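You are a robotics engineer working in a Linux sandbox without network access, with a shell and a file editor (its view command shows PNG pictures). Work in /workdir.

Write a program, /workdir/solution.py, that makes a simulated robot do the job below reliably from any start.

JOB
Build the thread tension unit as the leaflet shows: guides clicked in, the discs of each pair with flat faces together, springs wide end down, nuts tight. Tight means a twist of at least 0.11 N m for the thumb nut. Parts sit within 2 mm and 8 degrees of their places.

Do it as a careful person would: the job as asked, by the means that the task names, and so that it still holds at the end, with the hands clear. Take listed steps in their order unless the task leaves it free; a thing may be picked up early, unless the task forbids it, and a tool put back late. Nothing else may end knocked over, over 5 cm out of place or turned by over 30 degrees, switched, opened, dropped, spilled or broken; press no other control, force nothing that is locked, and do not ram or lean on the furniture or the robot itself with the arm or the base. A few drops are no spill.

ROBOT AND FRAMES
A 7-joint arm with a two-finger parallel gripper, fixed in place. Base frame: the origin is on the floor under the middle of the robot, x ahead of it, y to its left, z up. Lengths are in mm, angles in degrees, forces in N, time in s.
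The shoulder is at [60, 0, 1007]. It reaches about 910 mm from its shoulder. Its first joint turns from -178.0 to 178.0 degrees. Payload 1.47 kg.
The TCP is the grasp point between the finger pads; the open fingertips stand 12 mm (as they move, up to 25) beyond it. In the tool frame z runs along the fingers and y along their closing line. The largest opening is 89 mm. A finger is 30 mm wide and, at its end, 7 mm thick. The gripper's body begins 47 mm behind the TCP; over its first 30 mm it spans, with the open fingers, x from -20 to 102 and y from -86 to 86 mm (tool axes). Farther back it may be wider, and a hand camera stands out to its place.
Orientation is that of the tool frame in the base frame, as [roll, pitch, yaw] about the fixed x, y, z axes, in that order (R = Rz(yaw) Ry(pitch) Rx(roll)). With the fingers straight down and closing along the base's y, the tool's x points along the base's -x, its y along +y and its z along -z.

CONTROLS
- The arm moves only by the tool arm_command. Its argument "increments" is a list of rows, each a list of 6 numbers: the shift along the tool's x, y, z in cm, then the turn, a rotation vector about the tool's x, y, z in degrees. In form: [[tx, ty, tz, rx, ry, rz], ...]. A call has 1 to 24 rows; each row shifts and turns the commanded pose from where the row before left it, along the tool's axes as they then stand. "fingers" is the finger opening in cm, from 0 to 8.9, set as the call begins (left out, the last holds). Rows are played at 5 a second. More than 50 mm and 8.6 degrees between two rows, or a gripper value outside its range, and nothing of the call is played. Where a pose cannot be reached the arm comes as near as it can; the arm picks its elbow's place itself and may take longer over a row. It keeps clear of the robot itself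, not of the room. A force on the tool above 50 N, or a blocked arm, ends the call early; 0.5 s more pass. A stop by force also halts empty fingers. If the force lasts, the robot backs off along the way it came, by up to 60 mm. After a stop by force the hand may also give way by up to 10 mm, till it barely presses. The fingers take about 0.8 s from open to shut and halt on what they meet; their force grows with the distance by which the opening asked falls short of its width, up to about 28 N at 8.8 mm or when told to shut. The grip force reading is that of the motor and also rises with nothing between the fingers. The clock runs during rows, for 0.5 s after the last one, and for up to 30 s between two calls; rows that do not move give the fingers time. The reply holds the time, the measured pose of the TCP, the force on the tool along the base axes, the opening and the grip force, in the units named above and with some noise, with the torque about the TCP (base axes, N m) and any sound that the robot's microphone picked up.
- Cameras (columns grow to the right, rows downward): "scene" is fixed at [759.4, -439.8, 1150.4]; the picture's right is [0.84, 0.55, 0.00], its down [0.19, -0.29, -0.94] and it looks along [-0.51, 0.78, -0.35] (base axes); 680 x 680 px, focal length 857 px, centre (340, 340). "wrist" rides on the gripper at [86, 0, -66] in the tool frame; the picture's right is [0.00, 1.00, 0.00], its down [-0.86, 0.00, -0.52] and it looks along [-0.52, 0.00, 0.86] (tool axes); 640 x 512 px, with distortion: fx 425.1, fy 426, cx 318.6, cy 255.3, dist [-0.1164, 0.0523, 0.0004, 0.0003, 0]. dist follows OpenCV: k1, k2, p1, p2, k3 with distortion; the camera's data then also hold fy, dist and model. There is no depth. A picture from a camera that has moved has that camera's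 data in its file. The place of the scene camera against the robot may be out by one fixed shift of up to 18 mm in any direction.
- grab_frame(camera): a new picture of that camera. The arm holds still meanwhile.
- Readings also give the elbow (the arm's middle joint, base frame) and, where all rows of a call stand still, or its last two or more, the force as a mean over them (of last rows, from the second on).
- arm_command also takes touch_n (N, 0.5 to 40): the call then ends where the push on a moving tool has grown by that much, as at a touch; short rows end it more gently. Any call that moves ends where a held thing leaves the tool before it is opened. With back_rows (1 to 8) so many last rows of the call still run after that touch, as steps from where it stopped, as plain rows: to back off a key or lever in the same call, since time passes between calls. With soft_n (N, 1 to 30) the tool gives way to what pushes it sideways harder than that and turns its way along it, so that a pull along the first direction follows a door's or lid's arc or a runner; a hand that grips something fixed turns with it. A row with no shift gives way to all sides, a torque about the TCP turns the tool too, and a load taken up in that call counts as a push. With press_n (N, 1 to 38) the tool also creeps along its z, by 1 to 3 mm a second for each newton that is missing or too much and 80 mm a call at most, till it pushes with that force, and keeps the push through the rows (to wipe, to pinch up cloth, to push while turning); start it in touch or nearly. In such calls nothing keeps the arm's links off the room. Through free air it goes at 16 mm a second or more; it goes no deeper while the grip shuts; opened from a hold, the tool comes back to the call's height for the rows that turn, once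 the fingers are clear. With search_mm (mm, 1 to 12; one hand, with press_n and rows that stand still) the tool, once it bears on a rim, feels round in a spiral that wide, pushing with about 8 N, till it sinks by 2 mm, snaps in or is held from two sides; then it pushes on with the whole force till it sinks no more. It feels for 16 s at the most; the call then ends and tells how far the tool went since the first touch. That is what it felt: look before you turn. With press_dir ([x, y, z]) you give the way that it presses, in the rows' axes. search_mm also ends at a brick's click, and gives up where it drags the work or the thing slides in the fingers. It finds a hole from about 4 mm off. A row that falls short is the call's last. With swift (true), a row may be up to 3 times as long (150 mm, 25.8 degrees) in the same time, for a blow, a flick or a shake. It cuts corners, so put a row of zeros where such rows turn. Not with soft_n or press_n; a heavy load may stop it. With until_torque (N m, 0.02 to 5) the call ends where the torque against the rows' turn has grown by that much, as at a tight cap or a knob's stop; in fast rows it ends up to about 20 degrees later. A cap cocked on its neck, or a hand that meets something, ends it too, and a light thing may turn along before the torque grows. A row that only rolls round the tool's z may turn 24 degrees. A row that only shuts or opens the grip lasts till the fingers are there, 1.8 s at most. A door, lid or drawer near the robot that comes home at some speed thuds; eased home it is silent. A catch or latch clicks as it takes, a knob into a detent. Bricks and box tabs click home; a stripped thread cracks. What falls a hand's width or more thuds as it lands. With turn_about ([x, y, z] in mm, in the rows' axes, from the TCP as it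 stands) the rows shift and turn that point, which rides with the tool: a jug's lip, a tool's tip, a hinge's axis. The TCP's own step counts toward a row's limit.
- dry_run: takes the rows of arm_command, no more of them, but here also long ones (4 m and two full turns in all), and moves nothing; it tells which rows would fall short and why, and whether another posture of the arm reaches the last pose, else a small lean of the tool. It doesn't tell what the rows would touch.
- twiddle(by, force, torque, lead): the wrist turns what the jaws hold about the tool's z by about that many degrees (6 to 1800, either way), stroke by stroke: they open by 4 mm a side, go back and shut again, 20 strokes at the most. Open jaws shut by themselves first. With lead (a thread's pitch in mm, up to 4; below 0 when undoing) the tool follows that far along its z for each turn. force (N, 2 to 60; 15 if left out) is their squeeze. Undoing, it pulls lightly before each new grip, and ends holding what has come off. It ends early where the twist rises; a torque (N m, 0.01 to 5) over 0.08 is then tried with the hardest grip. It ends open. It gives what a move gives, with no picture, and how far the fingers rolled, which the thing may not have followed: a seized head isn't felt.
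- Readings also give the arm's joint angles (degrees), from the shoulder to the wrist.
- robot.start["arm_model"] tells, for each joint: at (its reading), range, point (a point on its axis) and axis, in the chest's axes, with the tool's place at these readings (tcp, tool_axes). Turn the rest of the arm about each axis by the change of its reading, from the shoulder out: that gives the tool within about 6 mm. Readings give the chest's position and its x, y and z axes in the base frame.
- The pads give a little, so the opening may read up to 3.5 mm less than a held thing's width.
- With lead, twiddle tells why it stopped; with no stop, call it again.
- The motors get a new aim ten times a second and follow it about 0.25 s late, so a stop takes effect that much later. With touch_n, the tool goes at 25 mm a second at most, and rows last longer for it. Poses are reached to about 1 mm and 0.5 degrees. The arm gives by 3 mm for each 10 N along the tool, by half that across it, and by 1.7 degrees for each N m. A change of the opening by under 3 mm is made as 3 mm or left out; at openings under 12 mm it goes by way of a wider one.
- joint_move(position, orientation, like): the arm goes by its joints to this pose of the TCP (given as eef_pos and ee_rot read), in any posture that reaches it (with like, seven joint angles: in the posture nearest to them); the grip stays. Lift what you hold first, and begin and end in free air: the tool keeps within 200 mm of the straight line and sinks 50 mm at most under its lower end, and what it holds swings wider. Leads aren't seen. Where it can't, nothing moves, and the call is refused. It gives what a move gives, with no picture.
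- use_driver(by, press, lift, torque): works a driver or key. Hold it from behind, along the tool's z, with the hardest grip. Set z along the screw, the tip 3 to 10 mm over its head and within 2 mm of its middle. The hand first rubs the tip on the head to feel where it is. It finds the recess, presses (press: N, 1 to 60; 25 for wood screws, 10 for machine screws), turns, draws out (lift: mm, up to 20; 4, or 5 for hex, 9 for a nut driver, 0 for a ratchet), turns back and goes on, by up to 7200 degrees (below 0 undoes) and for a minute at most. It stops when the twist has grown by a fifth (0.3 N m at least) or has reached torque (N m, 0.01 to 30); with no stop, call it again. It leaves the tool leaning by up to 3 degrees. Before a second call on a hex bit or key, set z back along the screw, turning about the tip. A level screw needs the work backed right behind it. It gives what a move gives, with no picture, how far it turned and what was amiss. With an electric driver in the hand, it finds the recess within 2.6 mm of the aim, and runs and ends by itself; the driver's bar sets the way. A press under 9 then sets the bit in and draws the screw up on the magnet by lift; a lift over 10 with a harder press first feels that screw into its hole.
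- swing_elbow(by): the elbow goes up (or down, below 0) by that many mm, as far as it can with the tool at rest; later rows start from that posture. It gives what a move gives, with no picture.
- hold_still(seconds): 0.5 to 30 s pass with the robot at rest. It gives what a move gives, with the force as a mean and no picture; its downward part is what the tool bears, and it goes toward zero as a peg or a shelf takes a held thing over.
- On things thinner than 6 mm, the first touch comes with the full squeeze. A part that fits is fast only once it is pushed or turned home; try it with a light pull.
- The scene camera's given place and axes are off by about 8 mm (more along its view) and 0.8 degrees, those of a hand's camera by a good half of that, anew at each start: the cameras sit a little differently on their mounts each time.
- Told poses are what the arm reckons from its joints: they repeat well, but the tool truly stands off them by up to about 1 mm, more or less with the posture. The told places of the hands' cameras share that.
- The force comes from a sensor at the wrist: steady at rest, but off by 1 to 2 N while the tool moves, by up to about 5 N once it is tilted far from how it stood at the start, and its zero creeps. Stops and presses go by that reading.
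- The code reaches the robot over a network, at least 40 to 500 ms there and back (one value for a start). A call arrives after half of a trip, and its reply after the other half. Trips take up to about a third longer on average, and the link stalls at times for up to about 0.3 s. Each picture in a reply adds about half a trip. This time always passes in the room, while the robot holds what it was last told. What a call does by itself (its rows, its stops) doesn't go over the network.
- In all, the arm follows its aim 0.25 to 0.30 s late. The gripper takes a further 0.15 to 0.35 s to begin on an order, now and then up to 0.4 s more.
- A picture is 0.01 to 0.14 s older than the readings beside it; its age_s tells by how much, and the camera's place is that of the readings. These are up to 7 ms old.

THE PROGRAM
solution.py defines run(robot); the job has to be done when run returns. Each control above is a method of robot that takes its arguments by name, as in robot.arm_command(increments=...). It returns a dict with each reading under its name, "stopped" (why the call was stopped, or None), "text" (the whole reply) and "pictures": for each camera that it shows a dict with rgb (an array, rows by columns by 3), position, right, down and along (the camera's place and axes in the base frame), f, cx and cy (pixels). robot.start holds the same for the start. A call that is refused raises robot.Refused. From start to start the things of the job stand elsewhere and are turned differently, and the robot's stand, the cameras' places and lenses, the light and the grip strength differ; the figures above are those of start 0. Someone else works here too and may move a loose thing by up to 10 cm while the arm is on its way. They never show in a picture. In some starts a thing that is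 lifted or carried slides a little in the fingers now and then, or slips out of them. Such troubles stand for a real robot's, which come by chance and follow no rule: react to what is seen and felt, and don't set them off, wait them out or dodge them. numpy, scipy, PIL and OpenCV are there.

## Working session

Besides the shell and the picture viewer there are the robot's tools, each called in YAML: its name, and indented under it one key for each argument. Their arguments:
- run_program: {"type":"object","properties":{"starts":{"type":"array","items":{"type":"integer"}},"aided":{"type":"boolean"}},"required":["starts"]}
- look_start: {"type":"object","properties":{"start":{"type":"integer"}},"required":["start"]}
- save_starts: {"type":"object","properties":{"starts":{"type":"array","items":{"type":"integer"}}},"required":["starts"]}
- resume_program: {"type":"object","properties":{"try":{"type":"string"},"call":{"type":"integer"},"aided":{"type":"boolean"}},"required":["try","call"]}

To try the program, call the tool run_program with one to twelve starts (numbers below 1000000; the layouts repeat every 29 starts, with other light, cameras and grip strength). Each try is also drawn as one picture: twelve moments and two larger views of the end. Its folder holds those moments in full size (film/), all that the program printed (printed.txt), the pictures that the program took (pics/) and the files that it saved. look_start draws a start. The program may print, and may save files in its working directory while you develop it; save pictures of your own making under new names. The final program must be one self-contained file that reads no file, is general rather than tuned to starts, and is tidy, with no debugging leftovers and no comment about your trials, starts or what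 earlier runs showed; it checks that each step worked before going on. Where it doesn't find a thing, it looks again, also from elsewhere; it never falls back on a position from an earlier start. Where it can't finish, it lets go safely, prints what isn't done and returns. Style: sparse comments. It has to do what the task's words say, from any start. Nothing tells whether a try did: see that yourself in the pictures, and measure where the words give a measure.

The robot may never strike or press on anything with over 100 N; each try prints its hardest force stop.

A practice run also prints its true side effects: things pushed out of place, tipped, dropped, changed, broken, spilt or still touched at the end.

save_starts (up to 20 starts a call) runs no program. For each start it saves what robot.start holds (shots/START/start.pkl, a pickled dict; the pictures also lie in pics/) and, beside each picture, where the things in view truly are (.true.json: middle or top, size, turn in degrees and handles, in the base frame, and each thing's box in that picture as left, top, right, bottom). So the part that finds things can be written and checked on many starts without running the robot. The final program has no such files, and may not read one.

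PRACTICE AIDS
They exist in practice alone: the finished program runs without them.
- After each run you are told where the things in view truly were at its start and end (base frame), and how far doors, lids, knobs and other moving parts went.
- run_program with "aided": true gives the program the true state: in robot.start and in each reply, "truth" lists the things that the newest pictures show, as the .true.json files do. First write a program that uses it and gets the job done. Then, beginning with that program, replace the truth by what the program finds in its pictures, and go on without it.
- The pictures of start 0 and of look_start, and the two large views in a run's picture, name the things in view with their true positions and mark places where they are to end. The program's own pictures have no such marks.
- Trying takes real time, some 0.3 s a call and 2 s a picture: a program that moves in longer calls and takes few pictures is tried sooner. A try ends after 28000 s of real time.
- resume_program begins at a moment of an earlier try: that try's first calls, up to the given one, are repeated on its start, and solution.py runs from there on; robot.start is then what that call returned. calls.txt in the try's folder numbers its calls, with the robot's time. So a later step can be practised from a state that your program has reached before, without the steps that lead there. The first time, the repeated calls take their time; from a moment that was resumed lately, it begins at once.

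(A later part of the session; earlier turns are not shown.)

run_program:
  starts: [305,310,311,312,313,314,315,316,317,318,417,419]

```text
start 305: the program ran to its end; ended at 880 s after 412 calls; force stops 0; side effects: none; picture: runs/043_start305/film.png
truly, at the start (base frame, mm): tension block middle [422.0, 456.0, 780.0], turned -43.0 degrees; felt washer middle [152.0, 595.0, 763.0], turned 132.0 degrees; tension disc middle [145.0, 514.0, 760.0], turned 132.0 degrees; tension disc middle [71.0, 595.0, 763.0], turned 132.0 degrees; brass collar middle [189.0, 554.0, 763.0], turned 132.0 degrees; cone spring middle [182.0, 473.0, 768.0], turned 132.0 degrees; stop washer middle [115.0, 636.0, 763.0], turned 132.0 degrees; felt washer middle [442.0, 223.0, 763.0], turned 128.0 degrees; tension disc middle [456.0, 303.0, 760.0], turned 128.0 degrees; tension disc middle [523.0, 216.0, 763.0], turned 128.0 degrees; brass collar middle [408.0, 266.0, 763.0], turned 128.0 degrees; cone spring middle [476.0, 179.0, 768.0], turned 128.0 degrees; stop washer middle [510.0, 136.0, 763.0], turned 128.0 degrees; thumb nut middle [108.0, 554.0, 768.0], turned 132.0 degrees; thread guide middle [284.0, 432.0, 747.0], turned 42.0 degrees; thumb nut middle [489.0, 259.0, 768.0], turned 128.0 degrees
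truly, at the end (base frame, mm): tension block middle [422.0, 455.0, 780.0], turned -43.0 degrees; tension disc middle [447.0, 436.0, 780.0], turned 47.0 degrees; tension disc middle [446.0, 436.0, 785.0], turned -178.0 degrees; brass collar middle [446.0, 436.0, 787.0], turned 128.0 degrees; cone spring middle [446.0, 435.0, 797.0], turned -149.0 degrees; stop washer middle [446.0, 436.0, 806.0], turned 123.0 degrees; tension disc middle [401.0, 478.0, 780.0], turned -148.0 degrees; tension disc middle [401.0, 479.0, 785.0], turned -145.0 degrees; brass collar middle [401.0, 478.0, 787.0], turned 136.0 degrees; cone spring middle [401.0, 478.0, 797.0], turned 137.0 degrees; stop washer middle [401.0, 478.0, 806.0], turned 159.0 degrees; thumb nut middle [446.0, 436.0, 815.0], turned 120.0 degrees; thread guide middle [473.0, 411.0, 781.0], turned -24.0 degrees; thumb nut middle [401.0, 478.0, 815.0], turned 132.0 degrees; thread guide middle [374.0, 503.0, 781.0], turned 120.0 degrees; tension unit leaflet middle [468.0, 617.0, 885.0], turned -48.0 degrees

start 310: the program ran to its end; ended at 895 s after 426 calls; force stops 0; side effects: none; picture: runs/043_start310/film.png
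truly, at the start (base frame, mm): tension block middle [423.0, 338.0, 780.0], turned 17.0 degrees; felt washer middle [208.0, 480.0, 763.0], turned 155.0 degrees; tension disc middle [233.0, 403.0, 760.0], turned 155.0 degrees; tension disc middle [133.0, 449.0, 763.0], turned 155.0 degrees; brass collar middle [258.0, 457.0, 763.0], turned 155.0 degrees; cone spring middle [283.0, 380.0, 768.0], turned 155.0 degrees; stop washer middle [158.0, 503.0, 763.0], turned 155.0 degrees; felt washer middle [560.0, 161.0, 763.0], turned 134.0 degrees; tension disc middle [564.0, 242.0, 760.0], turned 134.0 degrees; tension disc middle [641.0, 163.0, 763.0], turned 134.0 degrees; brass collar middle [521.0, 200.0, 763.0], turned 134.0 degrees; cone spring middle [598.0, 121.0, 768.0], turned 134.0 degrees; stop washer middle [637.0, 82.0, 763.0], turned 134.0 degrees; thumb nut middle [183.0, 426.0, 768.0], turned 155.0 degrees; thread guide middle [252.0, 670.0, 747.0], turned 140.0 degrees; thumb nut middle [602.0, 203.0, 768.0], turned 134.0 degrees
truly, at the end (base frame, mm): tension block middle [422.0, 338.0, 780.0], turned 17.0 degrees; tension disc middle [451.0, 349.0, 780.0], turned 122.0 degrees; tension disc middle [451.0, 349.0, 785.0], turned 92.0 degrees; brass collar middle [451.0, 349.0, 787.0], turned 107.0 degrees; cone spring middle [452.0, 349.0, 797.0], turned 106.0 degrees; stop washer middle [451.0, 348.0, 806.0], turned 111.0 degrees; tension disc middle [392.0, 330.0, 780.0], turned 153.0 degrees; tension disc middle [392.0, 330.0, 785.0], turned 152.0 degrees; brass collar middle [392.0, 330.0, 787.0], turned 129.0 degrees; cone spring middle [393.0, 330.0, 797.0], turned 122.0 degrees; stop washer middle [392.0, 330.0, 806.0], turned 164.0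 degrees; thumb nut middle [451.0, 349.0, 815.0], turned 105.0 degrees; thread guide middle [487.0, 360.0, 781.0], turned -173.0 degrees; thumb nut middle [392.0, 330.0, 815.0], turned 118.0 degrees; thread guide middle [357.0, 319.0, 781.0], turned -119.0 degrees; tension unit leaflet middle [601.0, 481.0, 885.0], turned -42.0 degrees

start 311: the program ran to its end; ended at 953 s after 434 calls; force stops 0; side effects: none; picture: runs/043_start311/film.png
truly, at the start (base frame, mm): tension block middle [456.0, -89.0, 780.0], turned 171.0 degrees; felt washer middle [479.0, 168.0, 763.0], turned 82.0 degrees; tension disc middle [412.0, 121.0, 760.0], turned 82.0 degrees; tension disc middle [427.0, 230.0, 763.0], turned 82.0 degrees; brass collar middle [471.0, 113.0, 763.0], turned 82.0 degrees; cone spring middle [405.0, 67.0, 768.0], turned 82.0 degrees; stop washer middle [486.0, 222.0, 763.0], turned 82.0 degrees; felt washer middle [376.0, -241.0, 763.0], turned 76.0 degrees; tension disc middle [447.0, -202.0, 760.0], turned 76.0 degrees; tension disc middle [421.0, -309.0, 763.0], turned 76.0 degrees; brass collar middle [389.0, -188.0, 763.0], turned 76.0 degrees; cone spring middle [362.0, -294.0, 768.0], turned 76.0 degrees; stop washer middle [349.0, -348.0, 763.0], turned 76.0 degrees; thumb nut middle [419.0, 176.0, 768.0], turned 82.0 degrees; thread guide middle [574.0, 76.0, 747.0], turned -20.0 degrees; thumb nut middle [434.0, -256.0, 768.0], turned 76.0 degrees
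truly, at the end (base frame, mm): tension block middle [456.0, -89.0, 780.0], turned 171.0 degrees; tension disc middle [425.0, -86.0, 780.0], turned 51.0 degrees; tension disc middle [425.0, -86.0, 785.0], turned 50.0 degrees; brass collar middle [425.0, -86.0, 787.0], turned 66.0 degrees; cone spring middle [425.0, -86.0, 797.0], turned 66.0 degrees; stop washer middle [425.0, -86.0, 806.0], turned 55.0 degrees; tension disc middle [487.0, -95.0, 780.0], turned 79.0 degrees; tension disc middle [487.0, -96.0, 785.0], turned 120.0 degrees; brass collar middle [486.0, -95.0, 787.0], turned 95.0 degrees; cone spring middle [487.0, -95.0, 797.0], turned 114.0 degrees; stop washer middle [487.0, -95.0, 806.0], turned 105.0 degrees; thumb nut middle [425.0, -86.0, 815.0], turned 48.0 degrees; thread guide middle [389.0, -81.0, 781.0], turned -76.0 degrees; thumb nut middle [486.0, -95.0, 815.0], turned 98.0 degrees; thread guide middle [523.0, -101.0, 781.0], turned -88.0 degrees; tension unit leaflet middle [676.0, -77.0, 885.0], turned -91.0 degrees

start 312: the program ran to its end; ended at 1039 s after 450 calls; force stops 0; side effects: none; picture: runs/043_start312/film.png
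truly, at the start (base frame, mm): tension block middle [418.0, 63.0, 780.0], turned 176.0 degrees; felt washer middle [481.0, 285.0, 763.0], turned 78.0 degrees; tension disc middle [411.0, 243.0, 760.0], turned 78.0 degrees; tension disc middle [433.0, 351.0, 763.0], turned 78.0 degrees; brass collar middle [470.0, 231.0, 763.0], turned 78.0 degrees; cone spring middle [400.0, 189.0, 768.0], turned 78.0 degrees; stop washer middle [492.0, 339.0, 763.0], turned 78.0 degrees; felt washer middle [352.0, -215.0, 763.0], turned 86.0 degrees; tension disc middle [415.0, -163.0, 760.0], turned 86.0 degrees; tension disc middle [408.0, -273.0, 763.0], turned 86.0 degrees; brass collar middle [355.0, -160.0, 763.0], turned 86.0 degrees; cone spring middle [348.0, -270.0, 768.0], turned 86.0 degrees; stop washer middle [345.0, -325.0, 763.0], turned 86.0 degrees; thumb nut middle [422.0, 297.0, 768.0], turned 78.0 degrees; thread guide middle [443.0, -12.0, 747.0], turned -52.0 degrees; thumb nut middle [412.0, -218.0, 768.0], turned 86.0 degrees
truly, at the end (base frame, mm): tension block middle [418.0, 63.0, 780.0], turned 176.0 degrees; tension disc middle [386.0, 64.0, 780.0], turned 41.0 degrees; tension disc middle [386.0, 63.0, 785.0], turned 41.0 degrees; brass collar middle [386.0, 63.0, 787.0], turned 56.0 degrees; cone spring middle [386.0, 63.0, 797.0], turned 67.0 degrees; stop washer middle [386.0, 63.0, 806.0], turned 19.0 degrees; tension disc middle [449.0, 59.0, 780.0], turned 132.0 degrees; tension disc middle [448.0, 59.0, 785.0], turned 122.0 degrees; brass collar middle [448.0, 59.0, 787.0], turned 110.0 degrees; cone spring middle [448.0, 59.0, 797.0], turned 106.0 degrees; thumb nut middle [386.0, 64.0, 815.0], turned 20.0 degrees; thread guide middle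 [485.0, 56.0, 781.0], turned 91.0 degrees; thumb nut middle [448.0, 59.0, 815.0], turned 105.0 degrees; thread guide middle [350.0, 66.0, 781.0], turned 63.0 degrees; tension unit leaflet middle [621.0, 31.0, 885.0], turned -90.0 degrees; peg board middle [446.0, 264.0, 754.0], turned -102.0 degrees

start 313: the program ran to its end; ended at 983 s after 456 calls; force stops 0; side effects: none; picture: runs/043_start313/film.png
truly, at the start (base frame, mm): tension block middle [442.0, -97.0, 780.0], turned 161.0 degrees; felt washer middle [490.0, 203.0, 763.0], turned 83.0 degrees; tension disc middle [423.0, 156.0, 760.0], turned 83.0 degrees; tension disc middle [438.0, 265.0, 763.0], turned 83.0 degrees; brass collar middle [483.0, 148.0, 763.0], turned 83.0 degrees; cone spring middle [416.0, 102.0, 768.0], turned 83.0 degrees; stop washer middle [497.0, 257.0, 763.0], turned 83.0 degrees; felt washer middle [375.0, -321.0, 763.0], turned 118.0 degrees; tension disc middle [402.0, -244.0, 760.0], turned 118.0 degrees; tension disc middle [454.0, -341.0, 763.0], turned 118.0 degrees; brass collar middle [349.0, -273.0, 763.0], turned 118.0 degrees; cone spring middle [401.0, -369.0, 768.0], turned 118.0 degrees; stop washer middle [428.0, -418.0, 763.0], turned 118.0 degrees; thumb nut middle [430.0, 211.0, 768.0], turned 83.0 degrees; thread guide middle [430.0, 21.0, 747.0], turned -162.0 degrees; thumb nut middle [428.0, -292.0, 768.0], turned 118.0 degrees
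truly, at the end (base frame, mm): tension block middle [442.0, -97.0, 780.0], turned 161.0 degrees; tension disc middle [471.0, -109.0, 780.0], turned 41.0 degrees; tension disc middle [471.0, -109.0, 785.0], turned 41.0 degrees; brass collar middle [471.0, -109.0, 787.0], turned 53.0 degrees; cone spring middle [471.0, -109.0, 797.0], turned 53.0 degrees; tension disc middle [413.0, -89.0, 780.0], turned 131.0 degrees; tension disc middle [413.0, -89.0, 785.0], turned 130.0 degrees; brass collar middle [412.0, -90.0, 787.0], turned 144.0 degrees; cone spring middle [412.0, -89.0, 797.0], turned 162.0 degrees; stop washer middle [412.0, -89.0, 806.0], turned 162.0 degrees; thumb nut middle [471.0, -109.0, 815.0], turned 36.0 degrees; thread guide middle [506.0, -121.0, 781.0], turned -31.0 degrees; thumb nut middle [412.0, -89.0, 815.0], turned 131.0 degrees; thread guide middle [377.0, -77.0, 781.0], turned 75.0 degrees; tension unit leaflet middle [637.0, 8.0, 885.0], turned -92.0 degrees; peg board middle [415.0, -331.0, 754.0], turned -62.0 degrees

start 314: the program ran to its end; ended at 920 s after 433 calls; force stops 0; side effects: none; picture: runs/043_start314/film.png
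truly, at the start (base frame, mm): tension block middle [517.0, 86.0, 780.0], turned 130.0 degrees; felt washer middle [579.0, 344.0, 763.0], turned 98.0 degrees; tension disc middle [527.0, 281.0, 760.0], turned 98.0 degrees; tension disc middle [512.0, 390.0, 763.0], turned 98.0 degrees; brass collar middle [586.0, 289.0, 763.0], turned 98.0 degrees; cone spring middle [534.0, 227.0, 768.0], turned 98.0 degrees; stop washer middle [572.0, 398.0, 763.0], turned 98.0 degrees; felt washer middle [585.0, -137.0, 763.0], turned 90.0 degrees; tension disc middle [645.0, -82.0, 760.0], turned 90.0 degrees; tension disc middle [646.0, -192.0, 763.0], turned 90.0 degrees; brass collar middle [585.0, -82.0, 763.0], turned 90.0 degrees; cone spring middle [586.0, -192.0, 768.0], turned 90.0 degrees; stop washer middle [586.0, -247.0, 763.0], turned 90.0 degrees; thumb nut middle [520.0, 336.0, 768.0], turned 98.0 degrees; thread guide middle [643.0, 33.0, 747.0], turned -115.0 degrees; thumb nut middle [645.0, -137.0, 768.0], turned 90.0 degrees
truly, at the end (base frame, mm): tension block middle [517.0, 86.0, 780.0], turned 130.0 degrees; tension disc middle [535.0, 61.0, 780.0], turned 25.0 degrees; tension disc middle [535.0, 61.0, 785.0], turned 25.0 degrees; brass collar middle [535.0, 61.0, 787.0], turned 114.0 degrees; cone spring middle [535.0, 61.0, 797.0], turned 111.0 degrees; stop washer middle [535.0, 61.0, 806.0], turned 76.0 degrees; tension disc middle [496.0, 108.0, 780.0], turned 132.0 degrees; tension disc middle [495.0, 108.0, 785.0], turned 85.0 degrees; brass collar middle [495.0, 108.0, 787.0], turned 130.0 degrees; cone spring middle [495.0, 108.0, 797.0], turned 149.0 degrees; stop washer middle [495.0, 108.0, 806.0], turned 127.0 degrees; thumb nut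 middle [535.0, 61.0, 815.0], turned 98.0 degrees; thread guide middle [559.0, 32.0, 781.0], turned -121.0 degrees; thumb nut middle [495.0, 108.0, 815.0], turned 154.0 degrees; thread guide middle [472.0, 136.0, 781.0], turned 15.0 degrees; tension unit leaflet middle [785.0, 77.0, 885.0], turned -97.0 degrees

start 315: the program ran to its end; ended at 955 s after 432 calls; force stops 0; side effects: none; picture: runs/043_start315/film.png
truly, at the start (base frame, mm): tension block middle [296.0, -352.0, 780.0], turned 121.0 degrees; felt washer middle [518.0, -123.0, 763.0], turned 6.0 degrees; tension disc middle [457.0, -70.0, 760.0], turned 6.0 degrees; tension disc middle [566.0, -58.0, 763.0], turned 6.0 degrees; brass collar middle [463.0, -129.0, 763.0], turned 6.0 degrees; cone spring middle [402.0, -75.0, 768.0], turned 6.0 degrees; stop washer middle [573.0, -117.0, 763.0], turned 6.0 degrees; felt washer middle [118.0, -446.0, 763.0], turned 61.0 degrees; tension disc middle [197.0, -427.0, 760.0], turned 61.0 degrees; tension disc middle [143.0, -523.0, 763.0], turned 61.0 degrees; brass collar middle [145.0, -398.0, 763.0], turned 61.0 degrees; cone spring middle [91.0, -494.0, 768.0], turned 61.0 degrees; stop washer middle [64.0, -542.0, 763.0], turned 61.0 degrees; thumb nut middle [512.0, -64.0, 768.0], turned 6.0 degrees; thread guide middle [618.0, -184.0, 747.0], turned 119.0 degrees; thumb nut middle [170.0, -475.0, 768.0], turned 61.0 degrees
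truly, at the end (base frame, mm): tension block middle [296.0, -352.0, 780.0], turned 121.0 degrees; tension disc middle [279.0, -327.0, 780.0], turned -29.0 degrees; tension disc middle [278.0, -326.0, 785.0], turned -29.0 degrees; brass collar middle [279.0, -326.0, 787.0], turned -35.0 degrees; cone spring middle [278.0, -326.0, 797.0], turned -42.0 degrees; stop washer middle [279.0, -326.0, 806.0], turned -36.0 degrees; tension disc middle [310.0, -379.0, 780.0], turned 61.0 degrees; tension disc middle [310.0, -379.0, 785.0], turned 91.0 degrees; brass collar middle [310.0, -380.0, 787.0], turned 91.0 degrees; cone spring middle [310.0, -379.0, 797.0], turned 99.0 degrees; stop washer middle [310.0, -379.0, 806.0], turned 96.0 degrees; thumb nut middle [279.0, -326.0, 815.0], turned -63.0 degrees; thread guide middle [260.0, -294.0, 781.0], turned 116.0 degrees; thumb nut middle [310.0, -380.0, 815.0], turned 96.0 degrees; thread guide middle [329.0, -411.0, 781.0], turned -123.0 degrees; tension unit leaflet middle [481.0, -448.0, 885.0], turned -136.0 degrees

start 316: the program ran to its end; ended at 930 s after 474 calls; force stops 0; side effects: none; picture: runs/043_start316/film.png
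truly, at the start (base frame, mm): tension block middle [408.0, 201.0, 780.0], turned -113.0 degrees; felt washer middle [317.0, 465.0, 763.0], turned 118.0 degrees; tension disc middle [290.0, 388.0, 760.0], turned 118.0 degrees; tension disc middle [238.0, 485.0, 763.0], turned 118.0 degrees; brass collar middle [343.0, 416.0, 763.0], turned 118.0 degrees; cone spring middle [315.0, 339.0, 768.0], turned 118.0 degrees; stop washer middle [292.0, 513.0, 763.0], turned 118.0 degrees; felt washer middle [565.0, 113.0, 763.0], turned 136.0 degrees; tension disc middle [566.0, 194.0, 760.0], turned 136.0 degrees; tension disc middle [646.0, 118.0, 763.0], turned 136.0 degrees; brass collar middle [525.0, 151.0, 763.0], turned 136.0 degrees; cone spring middle [604.0, 75.0, 768.0], turned 136.0 degrees; stop washer middle [644.0, 37.0, 763.0], turned 136.0 degrees; thumb nut middle [264.0, 437.0, 768.0], turned 118.0 degrees; thread guide middle [450.0, 348.0, 747.0], turned 172.0 degrees; thumb nut middle [606.0, 156.0, 768.0], turned 136.0 degrees
truly, at the end (base frame, mm): tension block middle [408.0, 200.0, 780.0], turned -113.0 degrees; tension disc middle [422.0, 228.0, 780.0], turned 113.0 degrees; tension disc middle [421.0, 228.0, 785.0], turned 107.0 degrees; brass collar middle [422.0, 228.0, 787.0], turned 143.0 degrees; cone spring middle [422.0, 227.0, 797.0], turned 137.0 degrees; stop washer middle [421.0, 228.0, 806.0], turned 85.0 degrees; tension disc middle [397.0, 171.0, 780.0], turned 172.0 degrees; tension disc middle [398.0, 171.0, 785.0], turned 172.0 degrees; brass collar middle [397.0, 171.0, 787.0], turned 165.0 degrees; cone spring middle [397.0, 171.0, 797.0], turned 175.0 degrees; stop washer middle [397.0, 171.0, 806.0], turned 140.0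 degrees; thumb nut middle [422.0, 228.0, 815.0], turned 126.0 degrees; thread guide middle [383.0, 137.0, 781.0], turned 1.0 degrees; thumb nut middle [397.0, 171.0, 815.0], turned 169.0 degrees; thread guide middle [436.0, 262.0, 781.0], turned 73.0 degrees; tension unit leaflet middle [610.0, 418.0, 885.0], turned -45.0 degrees

start 317: the program ran to its end; ended at 929 s after 440 calls; force stops 1, the hardest at 50 N; side effects: none; picture: runs/043_start317/film.png
truly, at the start (base frame, mm): tension block middle [403.0, 309.0, 780.0], turned -162.0 degrees; felt washer middle [242.0, 496.0, 763.0], turned 144.0 degrees; tension disc middle [252.0, 415.0, 760.0], turned 144.0 degrees; tension disc middle [162.0, 480.0, 763.0], turned 144.0 degrees; brass collar middle [286.0, 464.0, 763.0], turned 144.0 degrees; cone spring middle [296.0, 383.0, 768.0], turned 144.0 degrees; stop washer middle [197.0, 528.0, 763.0], turned 144.0 degrees; felt washer middle [540.0, 163.0, 763.0], turned 132.0 degrees; tension disc middle [548.0, 244.0, 760.0], turned 132.0 degrees; tension disc middle [621.0, 162.0, 763.0], turned 132.0 degrees; brass collar middle [503.0, 204.0, 763.0], turned 132.0 degrees; cone spring middle [576.0, 122.0, 768.0], turned 132.0 degrees; stop washer middle [613.0, 81.0, 763.0], turned 132.0 degrees; thumb nut middle [207.0, 447.0, 768.0], turned 144.0 degrees; thread guide middle [115.0, 417.0, 747.0], turned -52.0 degrees; thumb nut middle [584.0, 203.0, 768.0], turned 132.0 degrees
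truly, at the end (base frame, mm): tension block middle [403.0, 309.0, 780.0], turned -162.0 degrees; tension disc middle [374.0, 297.0, 780.0], turned 121.0 degrees; tension disc middle [374.0, 297.0, 785.0], turned 92.0 degrees; brass collar middle [375.0, 297.0, 787.0], turned 106.0 degrees; cone spring middle [375.0, 298.0, 797.0], turned 109.0 degrees; stop washer middle [374.0, 297.0, 806.0], turned 114.0 degrees; tension disc middle [433.0, 317.0, 780.0], turned 153.0 degrees; tension disc middle [434.0, 316.0, 785.0], turned 153.0 degrees; brass collar middle [434.0, 317.0, 787.0], turned 124.0 degrees; cone spring middle [433.0, 317.0, 797.0], turned 123.0 degrees; thumb nut middle [375.0, 297.0, 815.0], turned 68.0 degrees; thread guide middle [340.0, 286.0, 781.0], turned -180.0 degrees; thumb nut middle [434.0, 317.0, 815.0], turned 135.0 degrees; thread guide middle [469.0, 328.0, 781.0], turned 121.0 degrees; tension unit leaflet middle [556.0, 453.0, 885.0], turned -42.0 degrees; peg board middle [580.0, 162.0, 754.0], turned -48.0 degrees

start 318: the program ran to its end; ended at 937 s after 455 calls; force stops 0; side effects: none; picture: runs/043_start318/film.png
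truly, at the start (base frame, mm): tension block middle [390.0, 423.0, 780.0], turned 42.0 degrees; felt washer middle [285.0, 631.0, 763.0], turned 141.0 degrees; tension disc middle [291.0, 549.0, 760.0], turned 141.0 degrees; tension disc middle [205.0, 618.0, 763.0], turned 141.0 degrees; brass collar middle [328.0, 596.0, 763.0], turned 141.0 degrees; cone spring middle [334.0, 515.0, 768.0], turned 141.0 degrees; stop washer middle [242.0, 665.0, 763.0], turned 141.0 degrees; felt washer middle [505.0, 201.0, 763.0], turned 140.0 degrees; tension disc middle [502.0, 282.0, 760.0], turned 140.0 degrees; tension disc middle [586.0, 211.0, 763.0], turned 140.0 degrees; brass collar middle [463.0, 236.0, 763.0], turned 140.0 degrees; cone spring middle [547.0, 165.0, 768.0], turned 140.0 degrees; stop washer middle [589.0, 129.0, 763.0], turned 140.0 degrees; thumb nut middle [248.0, 584.0, 768.0], turned 141.0 degrees; thumb nut middle [544.0, 246.0, 768.0], turned 140.0 degrees; thread guide middle [597.0, 83.0, 747.0], turned -134.0 degrees
truly, at the end (base frame, mm): tension block middle [390.0, 423.0, 780.0], turned 42.0 degrees; tension disc middle [411.0, 445.0, 780.0], turned 117.0 degrees; tension disc middle [412.0, 445.0, 785.0], turned 117.0 degrees; brass collar middle [412.0, 445.0, 787.0], turned 132.0 degrees; cone spring middle [412.0, 445.0, 797.0], turned 132.0 degrees; stop washer middle [412.0, 446.0, 806.0], turned 106.0 degrees; tension disc middle [365.0, 404.0, 780.0], turned 178.0 degrees; tension disc middle [365.0, 404.0, 785.0], turned 161.0 degrees; brass collar middle [366.0, 404.0, 787.0], turned 167.0 degrees; cone spring middle [365.0, 405.0, 797.0], turned 144.0 degrees; stop washer middle [366.0, 404.0, 806.0], turned 157.0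 degrees; thumb nut middle [412.0, 445.0, 815.0], turned 111.0 degrees; thread guide middle [338.0, 379.0, 781.0], turned 134.0 degrees; thumb nut middle [366.0, 404.0, 815.0], turned 154.0 degrees; thread guide middle [439.0, 470.0, 781.0], turned 0.0 degrees; peg board middle [288.0, 590.0, 754.0], turned -39.0 degrees

start 417: the program ran to its end; ended at 891 s after 426 calls; force stops 0; side effects: none; picture: runs/043_start417/film.png
truly, at the start (base frame, mm): tension block middle [409.0, 212.0, 780.0], turned -130.0 degrees; felt washer middle [200.0, 462.0, 763.0], turned 154.0 degrees; tension disc middle [222.0, 384.0, 760.0], turned 154.0 degrees; tension disc middle [124.0, 433.0, 763.0], turned 154.0 degrees; brass collar middle [249.0, 438.0, 763.0], turned 154.0 degrees; cone spring middle [271.0, 359.0, 768.0], turned 154.0 degrees; stop washer middle [150.0, 487.0, 763.0], turned 154.0 degrees; felt washer middle [556.0, 140.0, 763.0], turned 131.0 degrees; tension disc middle [565.0, 220.0, 760.0], turned 131.0 degrees; tension disc middle [637.0, 138.0, 763.0], turned 131.0 degrees; brass collar middle [520.0, 181.0, 763.0], turned 131.0 degrees; cone spring middle [592.0, 98.0, 768.0], turned 131.0 degrees; stop washer middle [629.0, 57.0, 763.0], turned 131.0 degrees; thumb nut middle [173.0, 408.0, 768.0], turned 154.0 degrees; thread guide middle [388.0, 418.0, 747.0], turned 100.0 degrees; thumb nut middle [601.0, 179.0, 768.0], turned 131.0 degrees
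truly, at the end (base frame, mm): tension block middle [409.0, 212.0, 780.0], turned -130.0 degrees; tension disc middle [430.0, 235.0, 780.0], turned 125.0 degrees; tension disc middle [430.0, 235.0, 785.0], turned 96.0 degrees; brass collar middle [430.0, 235.0, 787.0], turned 149.0 degrees; cone spring middle [430.0, 235.0, 797.0], turned 140.0 degrees; tension disc middle [391.0, 188.0, 780.0], turned -175.0 degrees; tension disc middle [391.0, 187.0, 785.0], turned 155.0 degrees; brass collar middle [391.0, 187.0, 787.0], turned 159.0 degrees; cone spring middle [390.0, 187.0, 797.0], turned 161.0 degrees; thumb nut middle [430.0, 235.0, 815.0], turned 122.0 degrees; thread guide middle [367.0, 159.0, 781.0], turned 1.0 degrees; thumb nut middle [391.0, 187.0, 815.0], turned -167.0 degrees; thread guide middle [454.0, 264.0, 781.0], turned -179.0 degrees; tension unit leaflet middle [567.0, 396.0, 885.0], turned -48.0 degrees; peg board middle [597.0, 139.0, 754.0], turned -49.0 degrees; peg board middle [211.0, 423.0, 754.0], turned -26.0 degrees

start 419: the program ran to its end; ended at 950 s after 453 calls; force stops 0; side effects: none; picture: runs/043_start419/film.png
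truly, at the start (base frame, mm): tension block middle [393.0, 32.0, 780.0], turned -14.0 degrees; felt washer middle [405.0, 340.0, 763.0], turned 71.0 degrees; tension disc middle [330.0, 307.0, 760.0], turned 71.0 degrees; tension disc middle [366.0, 412.0, 763.0], turned 71.0 degrees; brass collar middle [387.0, 288.0, 763.0], turned 71.0 degrees; cone spring middle [312.0, 255.0, 768.0], turned 71.0 degrees; stop washer middle [423.0, 392.0, 763.0], turned 71.0 degrees; felt washer middle [295.0, -149.0, 763.0], turned 108.0 degrees; tension disc middle [335.0, -78.0, 760.0], turned 108.0 degrees; tension disc middle [369.0, -183.0, 763.0], turned 108.0 degrees; brass collar middle [278.0, -96.0, 763.0], turned 108.0 degrees; cone spring middle [311.0, -201.0, 768.0], turned 108.0 degrees; stop washer middle [328.0, -254.0, 763.0], turned 108.0 degrees; thumb nut middle [348.0, 360.0, 768.0], turned 71.0 degrees; thread guide middle [515.0, 104.0, 747.0], turned 51.0 degrees; thumb nut middle [352.0, -131.0, 768.0], turned 108.0 degrees
truly, at the end (base frame, mm): tension block middle [393.0, 32.0, 780.0], turned -14.0 degrees; tension disc middle [423.0, 26.0, 780.0], turned 31.0 degrees; tension disc middle [423.0, 27.0, 785.0], turned 61.0 degrees; brass collar middle [423.0, 26.0, 787.0], turned 20.0 degrees; cone spring middle [424.0, 27.0, 797.0], turned 9.0 degrees; stop washer middle [424.0, 27.0, 806.0], turned 10.0 degrees; tension disc middle [363.0, 42.0, 780.0], turned 140.0 degrees; tension disc middle [363.0, 41.0, 785.0], turned 150.0 degrees; brass collar middle [363.0, 41.0, 787.0], turned 97.0 degrees; cone spring middle [363.0, 41.0, 797.0], turned 151.0 degrees; stop washer middle [363.0, 41.0, 806.0], turned 143.0 degrees; thumb nut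 middle [423.0, 26.0, 815.0], turned 15.0 degrees; thread guide middle [459.0, 17.0, 781.0], turned 151.0 degrees; thumb nut middle [363.0, 41.0, 815.0], turned 91.0 degrees; thread guide middle [327.0, 50.0, 781.0], turned 44.0 degrees; tension unit leaflet middle [619.0, 54.0, 885.0], turned -89.0 degrees
```

```bash
cd /workdir; ls runs/043_start317 runs/043_start317/film; for d in runs/043_start*; do echo $d $(cat $d/printed.txt | wc -c); done; head -5 runs/043_start317/calls.txt; grep -n -i "force\|stop" runs/043_start317/calls.txt | head -20
```

```text
runs/043_start317:
calls.txt
film
film.png
pics
printed.txt
solution.py

runs/043_start317/film:
00_0s.png
01_36s.png
02_58s.png
03_96s.png
04_137s.png
05_174s.png
06_242s.png
07_301s.png
08_417s.png
09_630s.png
10_726s.png
11_929s.png
runs/043_start305 0
runs/043_start310 0
runs/043_start311 0
runs/043_start312 0
runs/043_start313 0
runs/043_start314 0
runs/043_start315 0
runs/043_start316 0
runs/043_start317 0
runs/043_start318 0
runs/043_start417 0
runs/043_start419 0
1 0.1 s grab_frame
2 0.4 s dry_run
3 1.7 s arm_command
4 4.5 s joint_move
5 4.7 s dry_run
```

View /workdir/runs/043_start317/film.png

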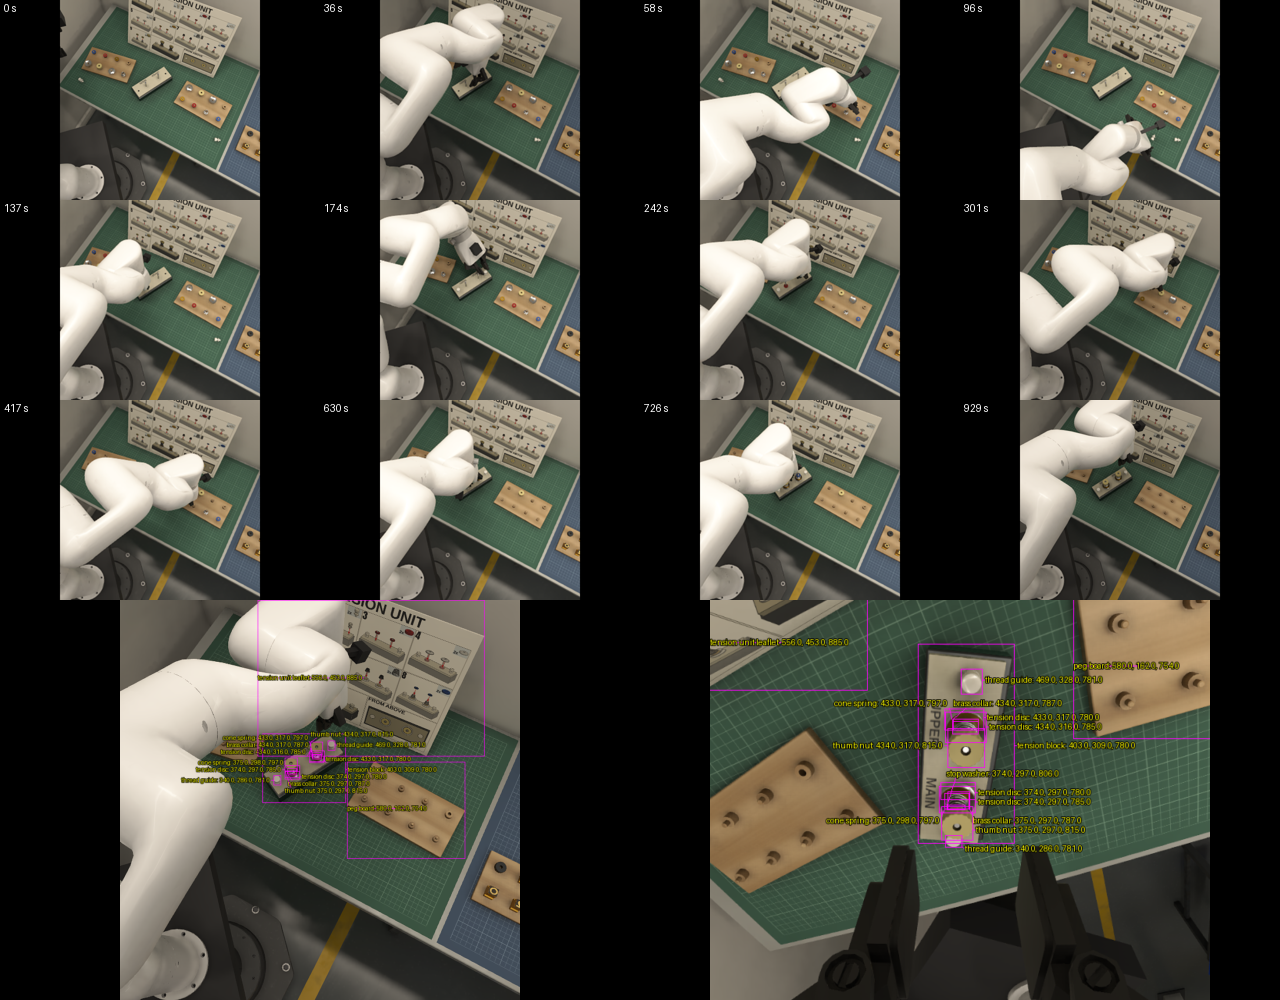

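```bash
cd /workdir && awk '{printf "%s:%s:%s ", $1,$2,substr($4,1,4)} END{print ""}' runs/043_start317/calls.txt | fold -w 220; ls runs/043_start317/pics | wc -l; ls runs/043_start317/pics | tail -4; cat dev/dbg.py | head -80
```

```text
1:0.1:grab 2:0.4:dry_ 3:1.7:arm_ 4:4.5:join 5:4.7:dry_ 6:9.0:arm_ 7:9.2:grab 8:9.5:dry_ 9:12.2:arm_ 10:12.3:grab 11:12.6:dry_ 12:15.3:arm_ 13:15.5:grab 14:16.5:dry_ 15:20.0:arm_ 16:20.2:grab 17:20.5:dry_ 18:23.0:arm_ 19:
23.1:grab 20:23.4:dry_ 21:26.3:arm_ 22:26.5:grab 23:26.8:dry_ 24:30.2:arm_ 25:30.4:grab 26:30.7:dry_ 27:35.8:arm_ 28:36.0:grab 29:36.3:dry_ 30:40.4:arm_ 31:40.5:grab 32:40.8:dry_ 33:44.1:arm_ 34:44.3:grab 35:44.6:dry_ 36
:47.5:arm_ 37:47.6:grab 38:49.5:dry_ 39:53.2:arm_ 40:53.5:grab 41:54.0:dry_ 42:57.3:arm_ 43:57.5:grab 44:58.5:dry_ 45:63.2:arm_ 46:63.3:grab 47:64.3:dry_ 48:66.5:arm_ 49:68.0:arm_ 50:68.1:grab 51:69.6:arm_ 52:71.0:arm_ 5
3:72.9:arm_ 54:73.8:arm_ 55:74.7:arm_ 56:75.6:dry_ 57:81.1:arm_ 58:84.6:arm_ 59:85.7:arm_ 60:87.4:arm_ 61:89.1:arm_ 62:90.0:arm_ 63:90.2:dry_ 64:91.1:arm_ 65:95.6:arm_ 66:96.9:arm_ 67:97.1:grab 68:97.9:dry_ 69:99.8:arm_ 
70:101.3:arm_ 71:101.5:grab 72:102.9:arm_ 73:104.4:arm_ 74:106.3:arm_ 75:107.2:arm_ 76:108.1:arm_ 77:109.5:dry_ 78:114.8:arm_ 79:115.0:grab 80:116.7:arm_ 81:119.2:arm_ 82:121.1:arm_ 83:122.7:arm_ 84:122.9:dry_ 85:124.6:a
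rm_ 86:128.7:arm_ 87:130.0:arm_ 88:134.7:arm_ 89:136.6:arm_ 90:137.9:arm_ 91:139.1:arm_ 92:140.1:arm_ 93:140.3:dry_ 94:143.2:arm_ 95:144.8:arm_ 96:144.9:grab 97:145.8:dry_ 98:147.8:arm_ 99:148.0:grab 100:148.9:dry_ 101:1
50.7:arm_ 102:152.2:arm_ 103:152.4:grab 104:153.8:arm_ 105:155.3:arm_ 106:157.2:arm_ 107:158.1:arm_ 108:159.0:arm_ 109:159.6:dry_ 110:165.0:arm_ 111:166.1:arm_ 112:166.3:grab 113:168.0:arm_ 114:168.9:arm_ 115:170.4:arm_ 
116:172.5:arm_ 117:174.2:arm_ 118:175.1:arm_ 119:175.3:dry_ 120:176.2:arm_ 121:179.1:arm_ 122:180.6:arm_ 123:185.1:arm_ 124:187.0:arm_ 125:188.3:arm_ 126:189.5:arm_ 127:190.4:arm_ 128:190.6:dry_ 129:192.7:arm_ 130:194.2:
arm_ 131:194.4:grab 132:195.9:arm_ 133:197.8:arm_ 134:199.7:arm_ 135:200.6:arm_ 136:202.0:arm_ 137:202.9:arm_ 138:203.1:dry_ 139:206.4:arm_ 140:206.6:grab 141:208.3:arm_ 142:209.2:arm_ 143:210.7:arm_ 144:213.4:arm_ 145:2
16.2:arm_ 146:217.9:arm_ 147:219.4:arm_ 148:219.6:grab 149:220.0:dry_ 150:221.9:arm_ 151:223.6:arm_ 152:223.8:grab 153:225.2:arm_ 154:227.2:arm_ 155:229.0:arm_ 156:229.9:arm_ 157:231.4:arm_ 158:232.3:arm_ 159:232.5:dry_ 
160:235.0:arm_ 161:235.2:grab 162:236.9:arm_ 163:239.1:arm_ 164:242.4:arm_ 165:243.9:arm_ 166:245.7:arm_ 167:246.9:arm_ 168:248.2:arm_ 169:249.5:arm_ 170:250.8:arm_ 171:252.1:arm_ 172:253.8:arm_ 173:255.1:arm_ 174:255.2:
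grab 175:255.6:dry_ 176:257.6:arm_ 177:259.3:arm_ 178:259.4:grab 179:260.9:arm_ 180:262.6:arm_ 181:264.3:arm_ 182:265.2:arm_ 183:266.7:arm_ 184:267.7:arm_ 185:267.9:dry_ 186:270.4:arm_ 187:270.6:grab 188:272.3:arm_ 189:2
75.8:arm_ 190:277.5:arm_ 191:278.8:arm_ 192:279.9:arm_ 193:281.2:arm_ 194:282.5:arm_ 195:283.8:arm_ 196:285.4:arm_ 197:286.7:arm_ 198:286.9:grab 199:287.3:dry_ 200:289.9:arm_ 201:292.3:arm_ 202:292.5:grab 203:294.0:arm_ 
204:295.7:arm_ 205:297.4:arm_ 206:298.2:arm_ 207:299.7:arm_ 208:300.6:arm_ 209:300.9:dry_ 210:303.3:arm_ 211:303.5:grab 212:305.2:arm_ 213:308.7:arm_ 214:310.4:arm_ 215:311.7:arm_ 216:312.9:arm_ 217:314.2:arm_ 218:316.7:
arm_ 219:318.2:arm_ 220:319.7:arm_ 221:319.9:grab 222:320.3:dry_ 223:322.6:arm_ 224:324.3:arm_ 225:324.4:grab 226:325.9:arm_ 227:327.8:arm_ 228:329.5:arm_ 229:330.4:arm_ 230:331.9:arm_ 231:332.8:arm_ 232:333.0:dry_ 233:3
35.9:arm_ 234:336.1:grab 235:337.7:arm_ 236:338.6:arm_ 237:340.1:arm_ 238:342.8:arm_ 239:345.7:arm_ 240:347.4:arm_ 241:348.9:arm_ 242:349.1:grab 243:349.5:dry_ 244:352.5:arm_ 245:355.0:arm_ 246:355.2:grab 247:356.6:arm_ 
248:358.3:arm_ 249:360.2:arm_ 250:361.1:arm_ 251:362.6:arm_ 252:363.6:arm_ 253:363.9:dry_ 254:366.6:arm_ 255:366.7:grab 256:368.4:arm_ 257:371.1:arm_ 258:374.0:arm_ 259:375.9:arm_ 260:377.4:arm_ 261:377.6:grab 262:377.9:
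dry_ 263:379.6:arm_ 264:381.3:arm_ 265:381.5:grab 266:383.0:arm_ 267:384.9:arm_ 268:386.8:arm_ 269:387.6:arm_ 270:389.1:arm_ 271:390.2:arm_ 272:390.4:dry_ 273:392.9:arm_ 274:393.1:grab 275:394.7:arm_ 276:395.6:arm_ 277:3
97.1:arm_ 278:399.8:arm_ 279:402.1:arm_ 280:403.8:arm_ 281:405.3:arm_ 282:405.5:grab 283:405.9:dry_ 284:407.4:arm_ 285:409.0:arm_ 286:409.2:grab 287:410.7:arm_ 288:412.6:arm_ 289:414.4:arm_ 290:415.3:arm_ 291:416.9:arm_ 
292:417.7:arm_ 293:417.9:dry_ 294:420.0:arm_ 295:420.2:grab 296:421.9:arm_ 297:424.6:arm_ 298:426.9:arm_ 299:428.5:arm_ 300:430.0:arm_ 301:430.2:grab 302:430.6:dry_ 303:432.3:arm_ 304:434.0:arm_ 305:434.1:grab 306:435.6:
arm_ 307:438.1:arm_ 308:440.0:arm_ 309:440.9:arm_ 310:442.4:arm_ 311:443.3:arm_ 312:443.5:dry_ 313:446.0:arm_ 314:446.1:grab 315:447.8:arm_ 316:450.5:arm_ 317:452.6:arm_ 318:454.3:arm_ 319:455.8:arm_ 320:456.0:grab 321:4
56.3:dry_ 322:459.4:arm_ 323:459.6:grab 324:461.1:arm_ 325:463.6:arm_ 326:465.4:arm_ 327:466.3:arm_ 328:467.8:arm_ 329:468.7:arm_ 330:468.9:dry_ 331:471.6:arm_ 332:471.8:grab 333:473.5:arm_ 334:476.2:arm_ 335:478.5:arm_ 
336:480.4:arm_ 337:481.8:arm_ 338:482.0:grab 339:482.4:dry_ 340:485.9:arm_ 341:486.1:grab 342:487.5:arm_ 343:489.2:arm_ 344:491.1:arm_ 345:492.0:arm_ 346:493.5:arm_ 347:494.4:arm_ 348:494.6:dry_ 349:497.7:arm_ 350:497.9:
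grab 351:499.5:arm_ 352:502.2:arm_ 353:503.7:arm_ 354:505.2:arm_ 355:506.7:arm_ 356:506.9:grab 357:507.3:dry_ 358:509.8:arm_ 359:511.5:arm_ 360:511.6:grab 361:513.1:arm_ 362:514.8:arm_ 363:516.7:arm_ 364:517.5:arm_ 365:5
19.0:arm_ 366:520.1:arm_ 367:520.3:dry_ 368:523.4:arm_ 369:523.6:grab 370:525.2:arm_ 371:527.9:arm_ 372:529.7:arm_ 373:531.4:arm_ 374:532.7:arm_ 375:532.9:grab 376:533.3:dry_ 377:535.9:arm_ 378:537.5:arm_ 379:537.7:grab 
380:539.2:arm_ 381:541.2:arm_ 382:543.1:arm_ 383:544.0:arm_ 384:545.5:arm_ 385:546.4:arm_ 386:546.7:dry_ 387:550.0:arm_ 388:550.1:grab 389:551.8:arm_ 390:552.7:arm_ 391:554.2:arm_ 392:556.7:arm_ 393:557.6:arm_ 394:559.3:
arm_ 395:560.6:arm_ 396:560.8:dry_ 397:562.3:arm_ 398:563.8:arm_ 399:565.9:arm_ 400:567.6:arm_ 401:568.5:arm_ 402:629.7:twid 403:689.9:twid 404:724.8:twid 405:726.1:arm_ 406:726.2:grab 407:726.6:dry_ 408:729.3:arm_ 409:7
31.0:arm_ 410:731.2:grab 411:732.6:arm_ 412:734.7:arm_ 413:736.6:arm_ 414:737.5:arm_ 415:739.0:arm_ 416:739.9:arm_ 417:740.1:dry_ 418:742.6:arm_ 419:742.8:grab 420:744.5:arm_ 421:746.7:arm_ 422:750.0:arm_ 423:751.6:arm_ 
424:752.5:arm_ 425:754.9:arm_ 426:756.1:arm_ 427:756.4:dry_ 428:758.6:arm_ 429:760.7:arm_ 430:762.6:arm_ 431:763.5:arm_ 432:826.0:twid 433:887.4:twid 434:921.9:twid 435:923.2:arm_ 436:923.3:grab 437:924.8:arm_ 438:926.5:
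arm_ 439:926.7:dry_ 440:928.6:arm_ 
134
468_wrist.json
468_wrist.png
487_wrist.json
487_wrist.png


import pickle as _pk, sys as _sys, time as _time, traceback as _tb
_LOG = []; _OUT = open('trace.txt', 'w'); _S = {}
np.set_printoptions(precision=2, suppress=True, linewidth=200)
def _say(*a): print(*a, file=_OUT, flush=True)
def _who(n=3): return "<".join(_sys._getframe(k).f_code.co_name for k in (n - 1, n))
class _Robot:
    def __init__(s, r): s._r = r; s.n = 0; s.start = r.start; s.Refused = r.Refused
    def __getattr__(s, k):
        f = getattr(s._r, k)
        def call(**kw):
            try: r = f(**kw)
            except s.Refused as e: _say('  REFUSED', k, str(e)[:200]); raise
            s.n += 1; s.last = r
            if k == 'grab_frame': return r
            if k == 'dry_run':
                if any(c.isdigit() for c in r['text']): _say('  dry', r['text'][:150])
                return r
            if k == 'joint_move': _say(f'  #{s.n} joint_move', np.round(r['joint angles']))
            special = {q: v for q, v in kw.items() if q in ('touch_n', 'press_n', 'search_mm', 'soft_n', 'by', 'until_torque')}
            extra = {q: v for q, v in r.items() if q not in ('pictures', 'truth', 'text', 'eef_pos', 'ee_rot', 'contact_force', 'ft_torque', 'gripper_width', 'gripper_force', 'joint angles', 'elbow', 'chest position', 'chest axes', 'stopped', 'mean force', 'clock', 'stops so far') and not q.startswith(('joints allow', 'stopped in'))}
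            h = _S.get('job') and _S['job'].held
            if h and 'fingers' not in kw and abs(r['gripper_width'] - _S.get('w', 0)) > 1.2: extra['NOTE width was'] = _S.get('w')
            _S['w'] = r['gripper_width']
            if k == 'twiddle': extra['J7'] = r['joint angles'][6]
            if special or r['stopped'] or extra or 'mean force' in r and 'fingers' not in kw and not np.any(np.abs(kw['increments']) > 1e-9) and len(kw['increments']) > 1:
                st = r['stopped'] or ''
                _say(f'  #{s.n} {k[:3]}', special, r['eef_pos'], 'F', r.get('mean force', r['contact_force']), 'w', r['gripper_width'], 'TOUCH' if 'as much as was asked' in st else st, extra or '', *(['J7', r['joint angles'][6]] if _who(5).endswith('screw') else []))
            return r
        return call
_look = Bench.look
def _look2(self):
    v = _look(self); r = self.robot.last; p = r['pictures']['wrist']; tag = _who(3).replace('_look2<', '') + '<' + _sys._getframe(2).f_code.co_name; h = _S['job'].held
    _LOG.append(dict(name=tag, call=self.robot.n, pic={k: q for k, q in p.items() if k != 'rgb'}, p=v.p, R=v.R, q=self.arm.q, opening=v.opening, truth=r.get('truth'), clock=self.arm.reply['clock'], mount=(self.mount.p, self.mount.R, self.mount.zoom),
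                     block=None if self.block is None else (self.block.x.copy(), set(self.block.guides), {k: [q.name for q in s] for k, s in self.block.stacks.items()}),
                     boards=[(b.x.copy(), {k: q and q.name for k, q in b.parts.items()}) for b in self.boards], held=h and (h.kind.name, h.middle, h.axis), sighted=list(self.sighted)))
    _pk.dump(_LOG, open('log.pkl', 'wb'))
    _say(f'#{self.robot.n} pic{len(_LOG) - 1} {tag}', v.p, np.round(hand_angles(v.R)), 'w', v.opening, 't', round(self.arm.reply['clock']), 'q', np.round(self.arm.q[[2, 4, 6]]))
    return v
Bench.look = _look2
_fit = fit_outline
def fit_outline(*a, **k):
    f = _fit(*a, **k); _say('   fit', _sys._getframe(1).f_code.co_name, f.x, round(f.support, 2), f.count); return f
_sits = sits
def sits(*a):
    r = _sits(*a)
    if not r: _say('   NOTE does not sit', round(colour_share(a[0], a[1], a[2], np.eye(3)), 2))
    return r
def _tinit(self, *a):
    Exception.__init__(self, *a); _say('  TROUBLE', _sys._getframe(1).f_code.co_name, *a)
Trouble.__init__ = _tinit
def _wrap(cls, name):
    f = getattr(cls, name)
    def g(self, *a, **k):
        if name == 'fit': _S['job'] = self; _say('==', name, [getattr(q, 'name', q) for q in a], 'call', self.robot.n)
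        if name == 'build': _S['job'] = self
        if name in ('lay_out', 'locate', 'survey'): _say('   NOTE' if name == 'lay_out' else '  ', name)
        r = f(self, *a, **k)
        if name == 'grip': _say('   held', self.held.kind.name, self.held.middle, round(self.held.tilt, 1), self.arm.opening)
        elif name == 'lower_onto': _say('   lowered', a[0].p, round(a[0].p[2] - self.arm.p[2], 1))
        elif name == 'touch_top': _say('   top', r and round(r, 1))
        return r
    setattr(cls, name, g)
for _n in ('fit', 'build', 'grip', 'lower_onto', 'lay_out', 'touch_top'): _wrap(Job, _n)
for _n in ('locate', 'survey'): _wrap(Bench, _n)
_run = run
def run(robot):
    try: _run(_Robot(robot))
    except Exception: _say(_tb.format_exc()); raise
```

```bash
cd /workdir && python - <<'E'
from PIL import Image
import glob
rows=[]
for s in (312,313,317,417):
    p=sorted(glob.glob(f'runs/043_start{s}/pics/*wrist*.png'))
    print(s,len(p),p[-1])
    rows.append([Image.open(x).convert('RGB').crop((120,60,520,460)) for x in (p[-9],p[-5],p[-1])])
im=Image.new('RGB',(400*4,400*3))
for i,r in enumerate(rows):
    for j,x in enumerate(r): im.paste(x,(400*i,400*j))
im.save('dev/chk043.png')
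E
```

```text
312 66 runs/043_start312/pics/500_wrist.png
313 66 runs/043_start313/pics/503_wrist.png
317 65 runs/043_start317/pics/487_wrist.png
417 64 runs/043_start417/pics/472_wrist.png
```

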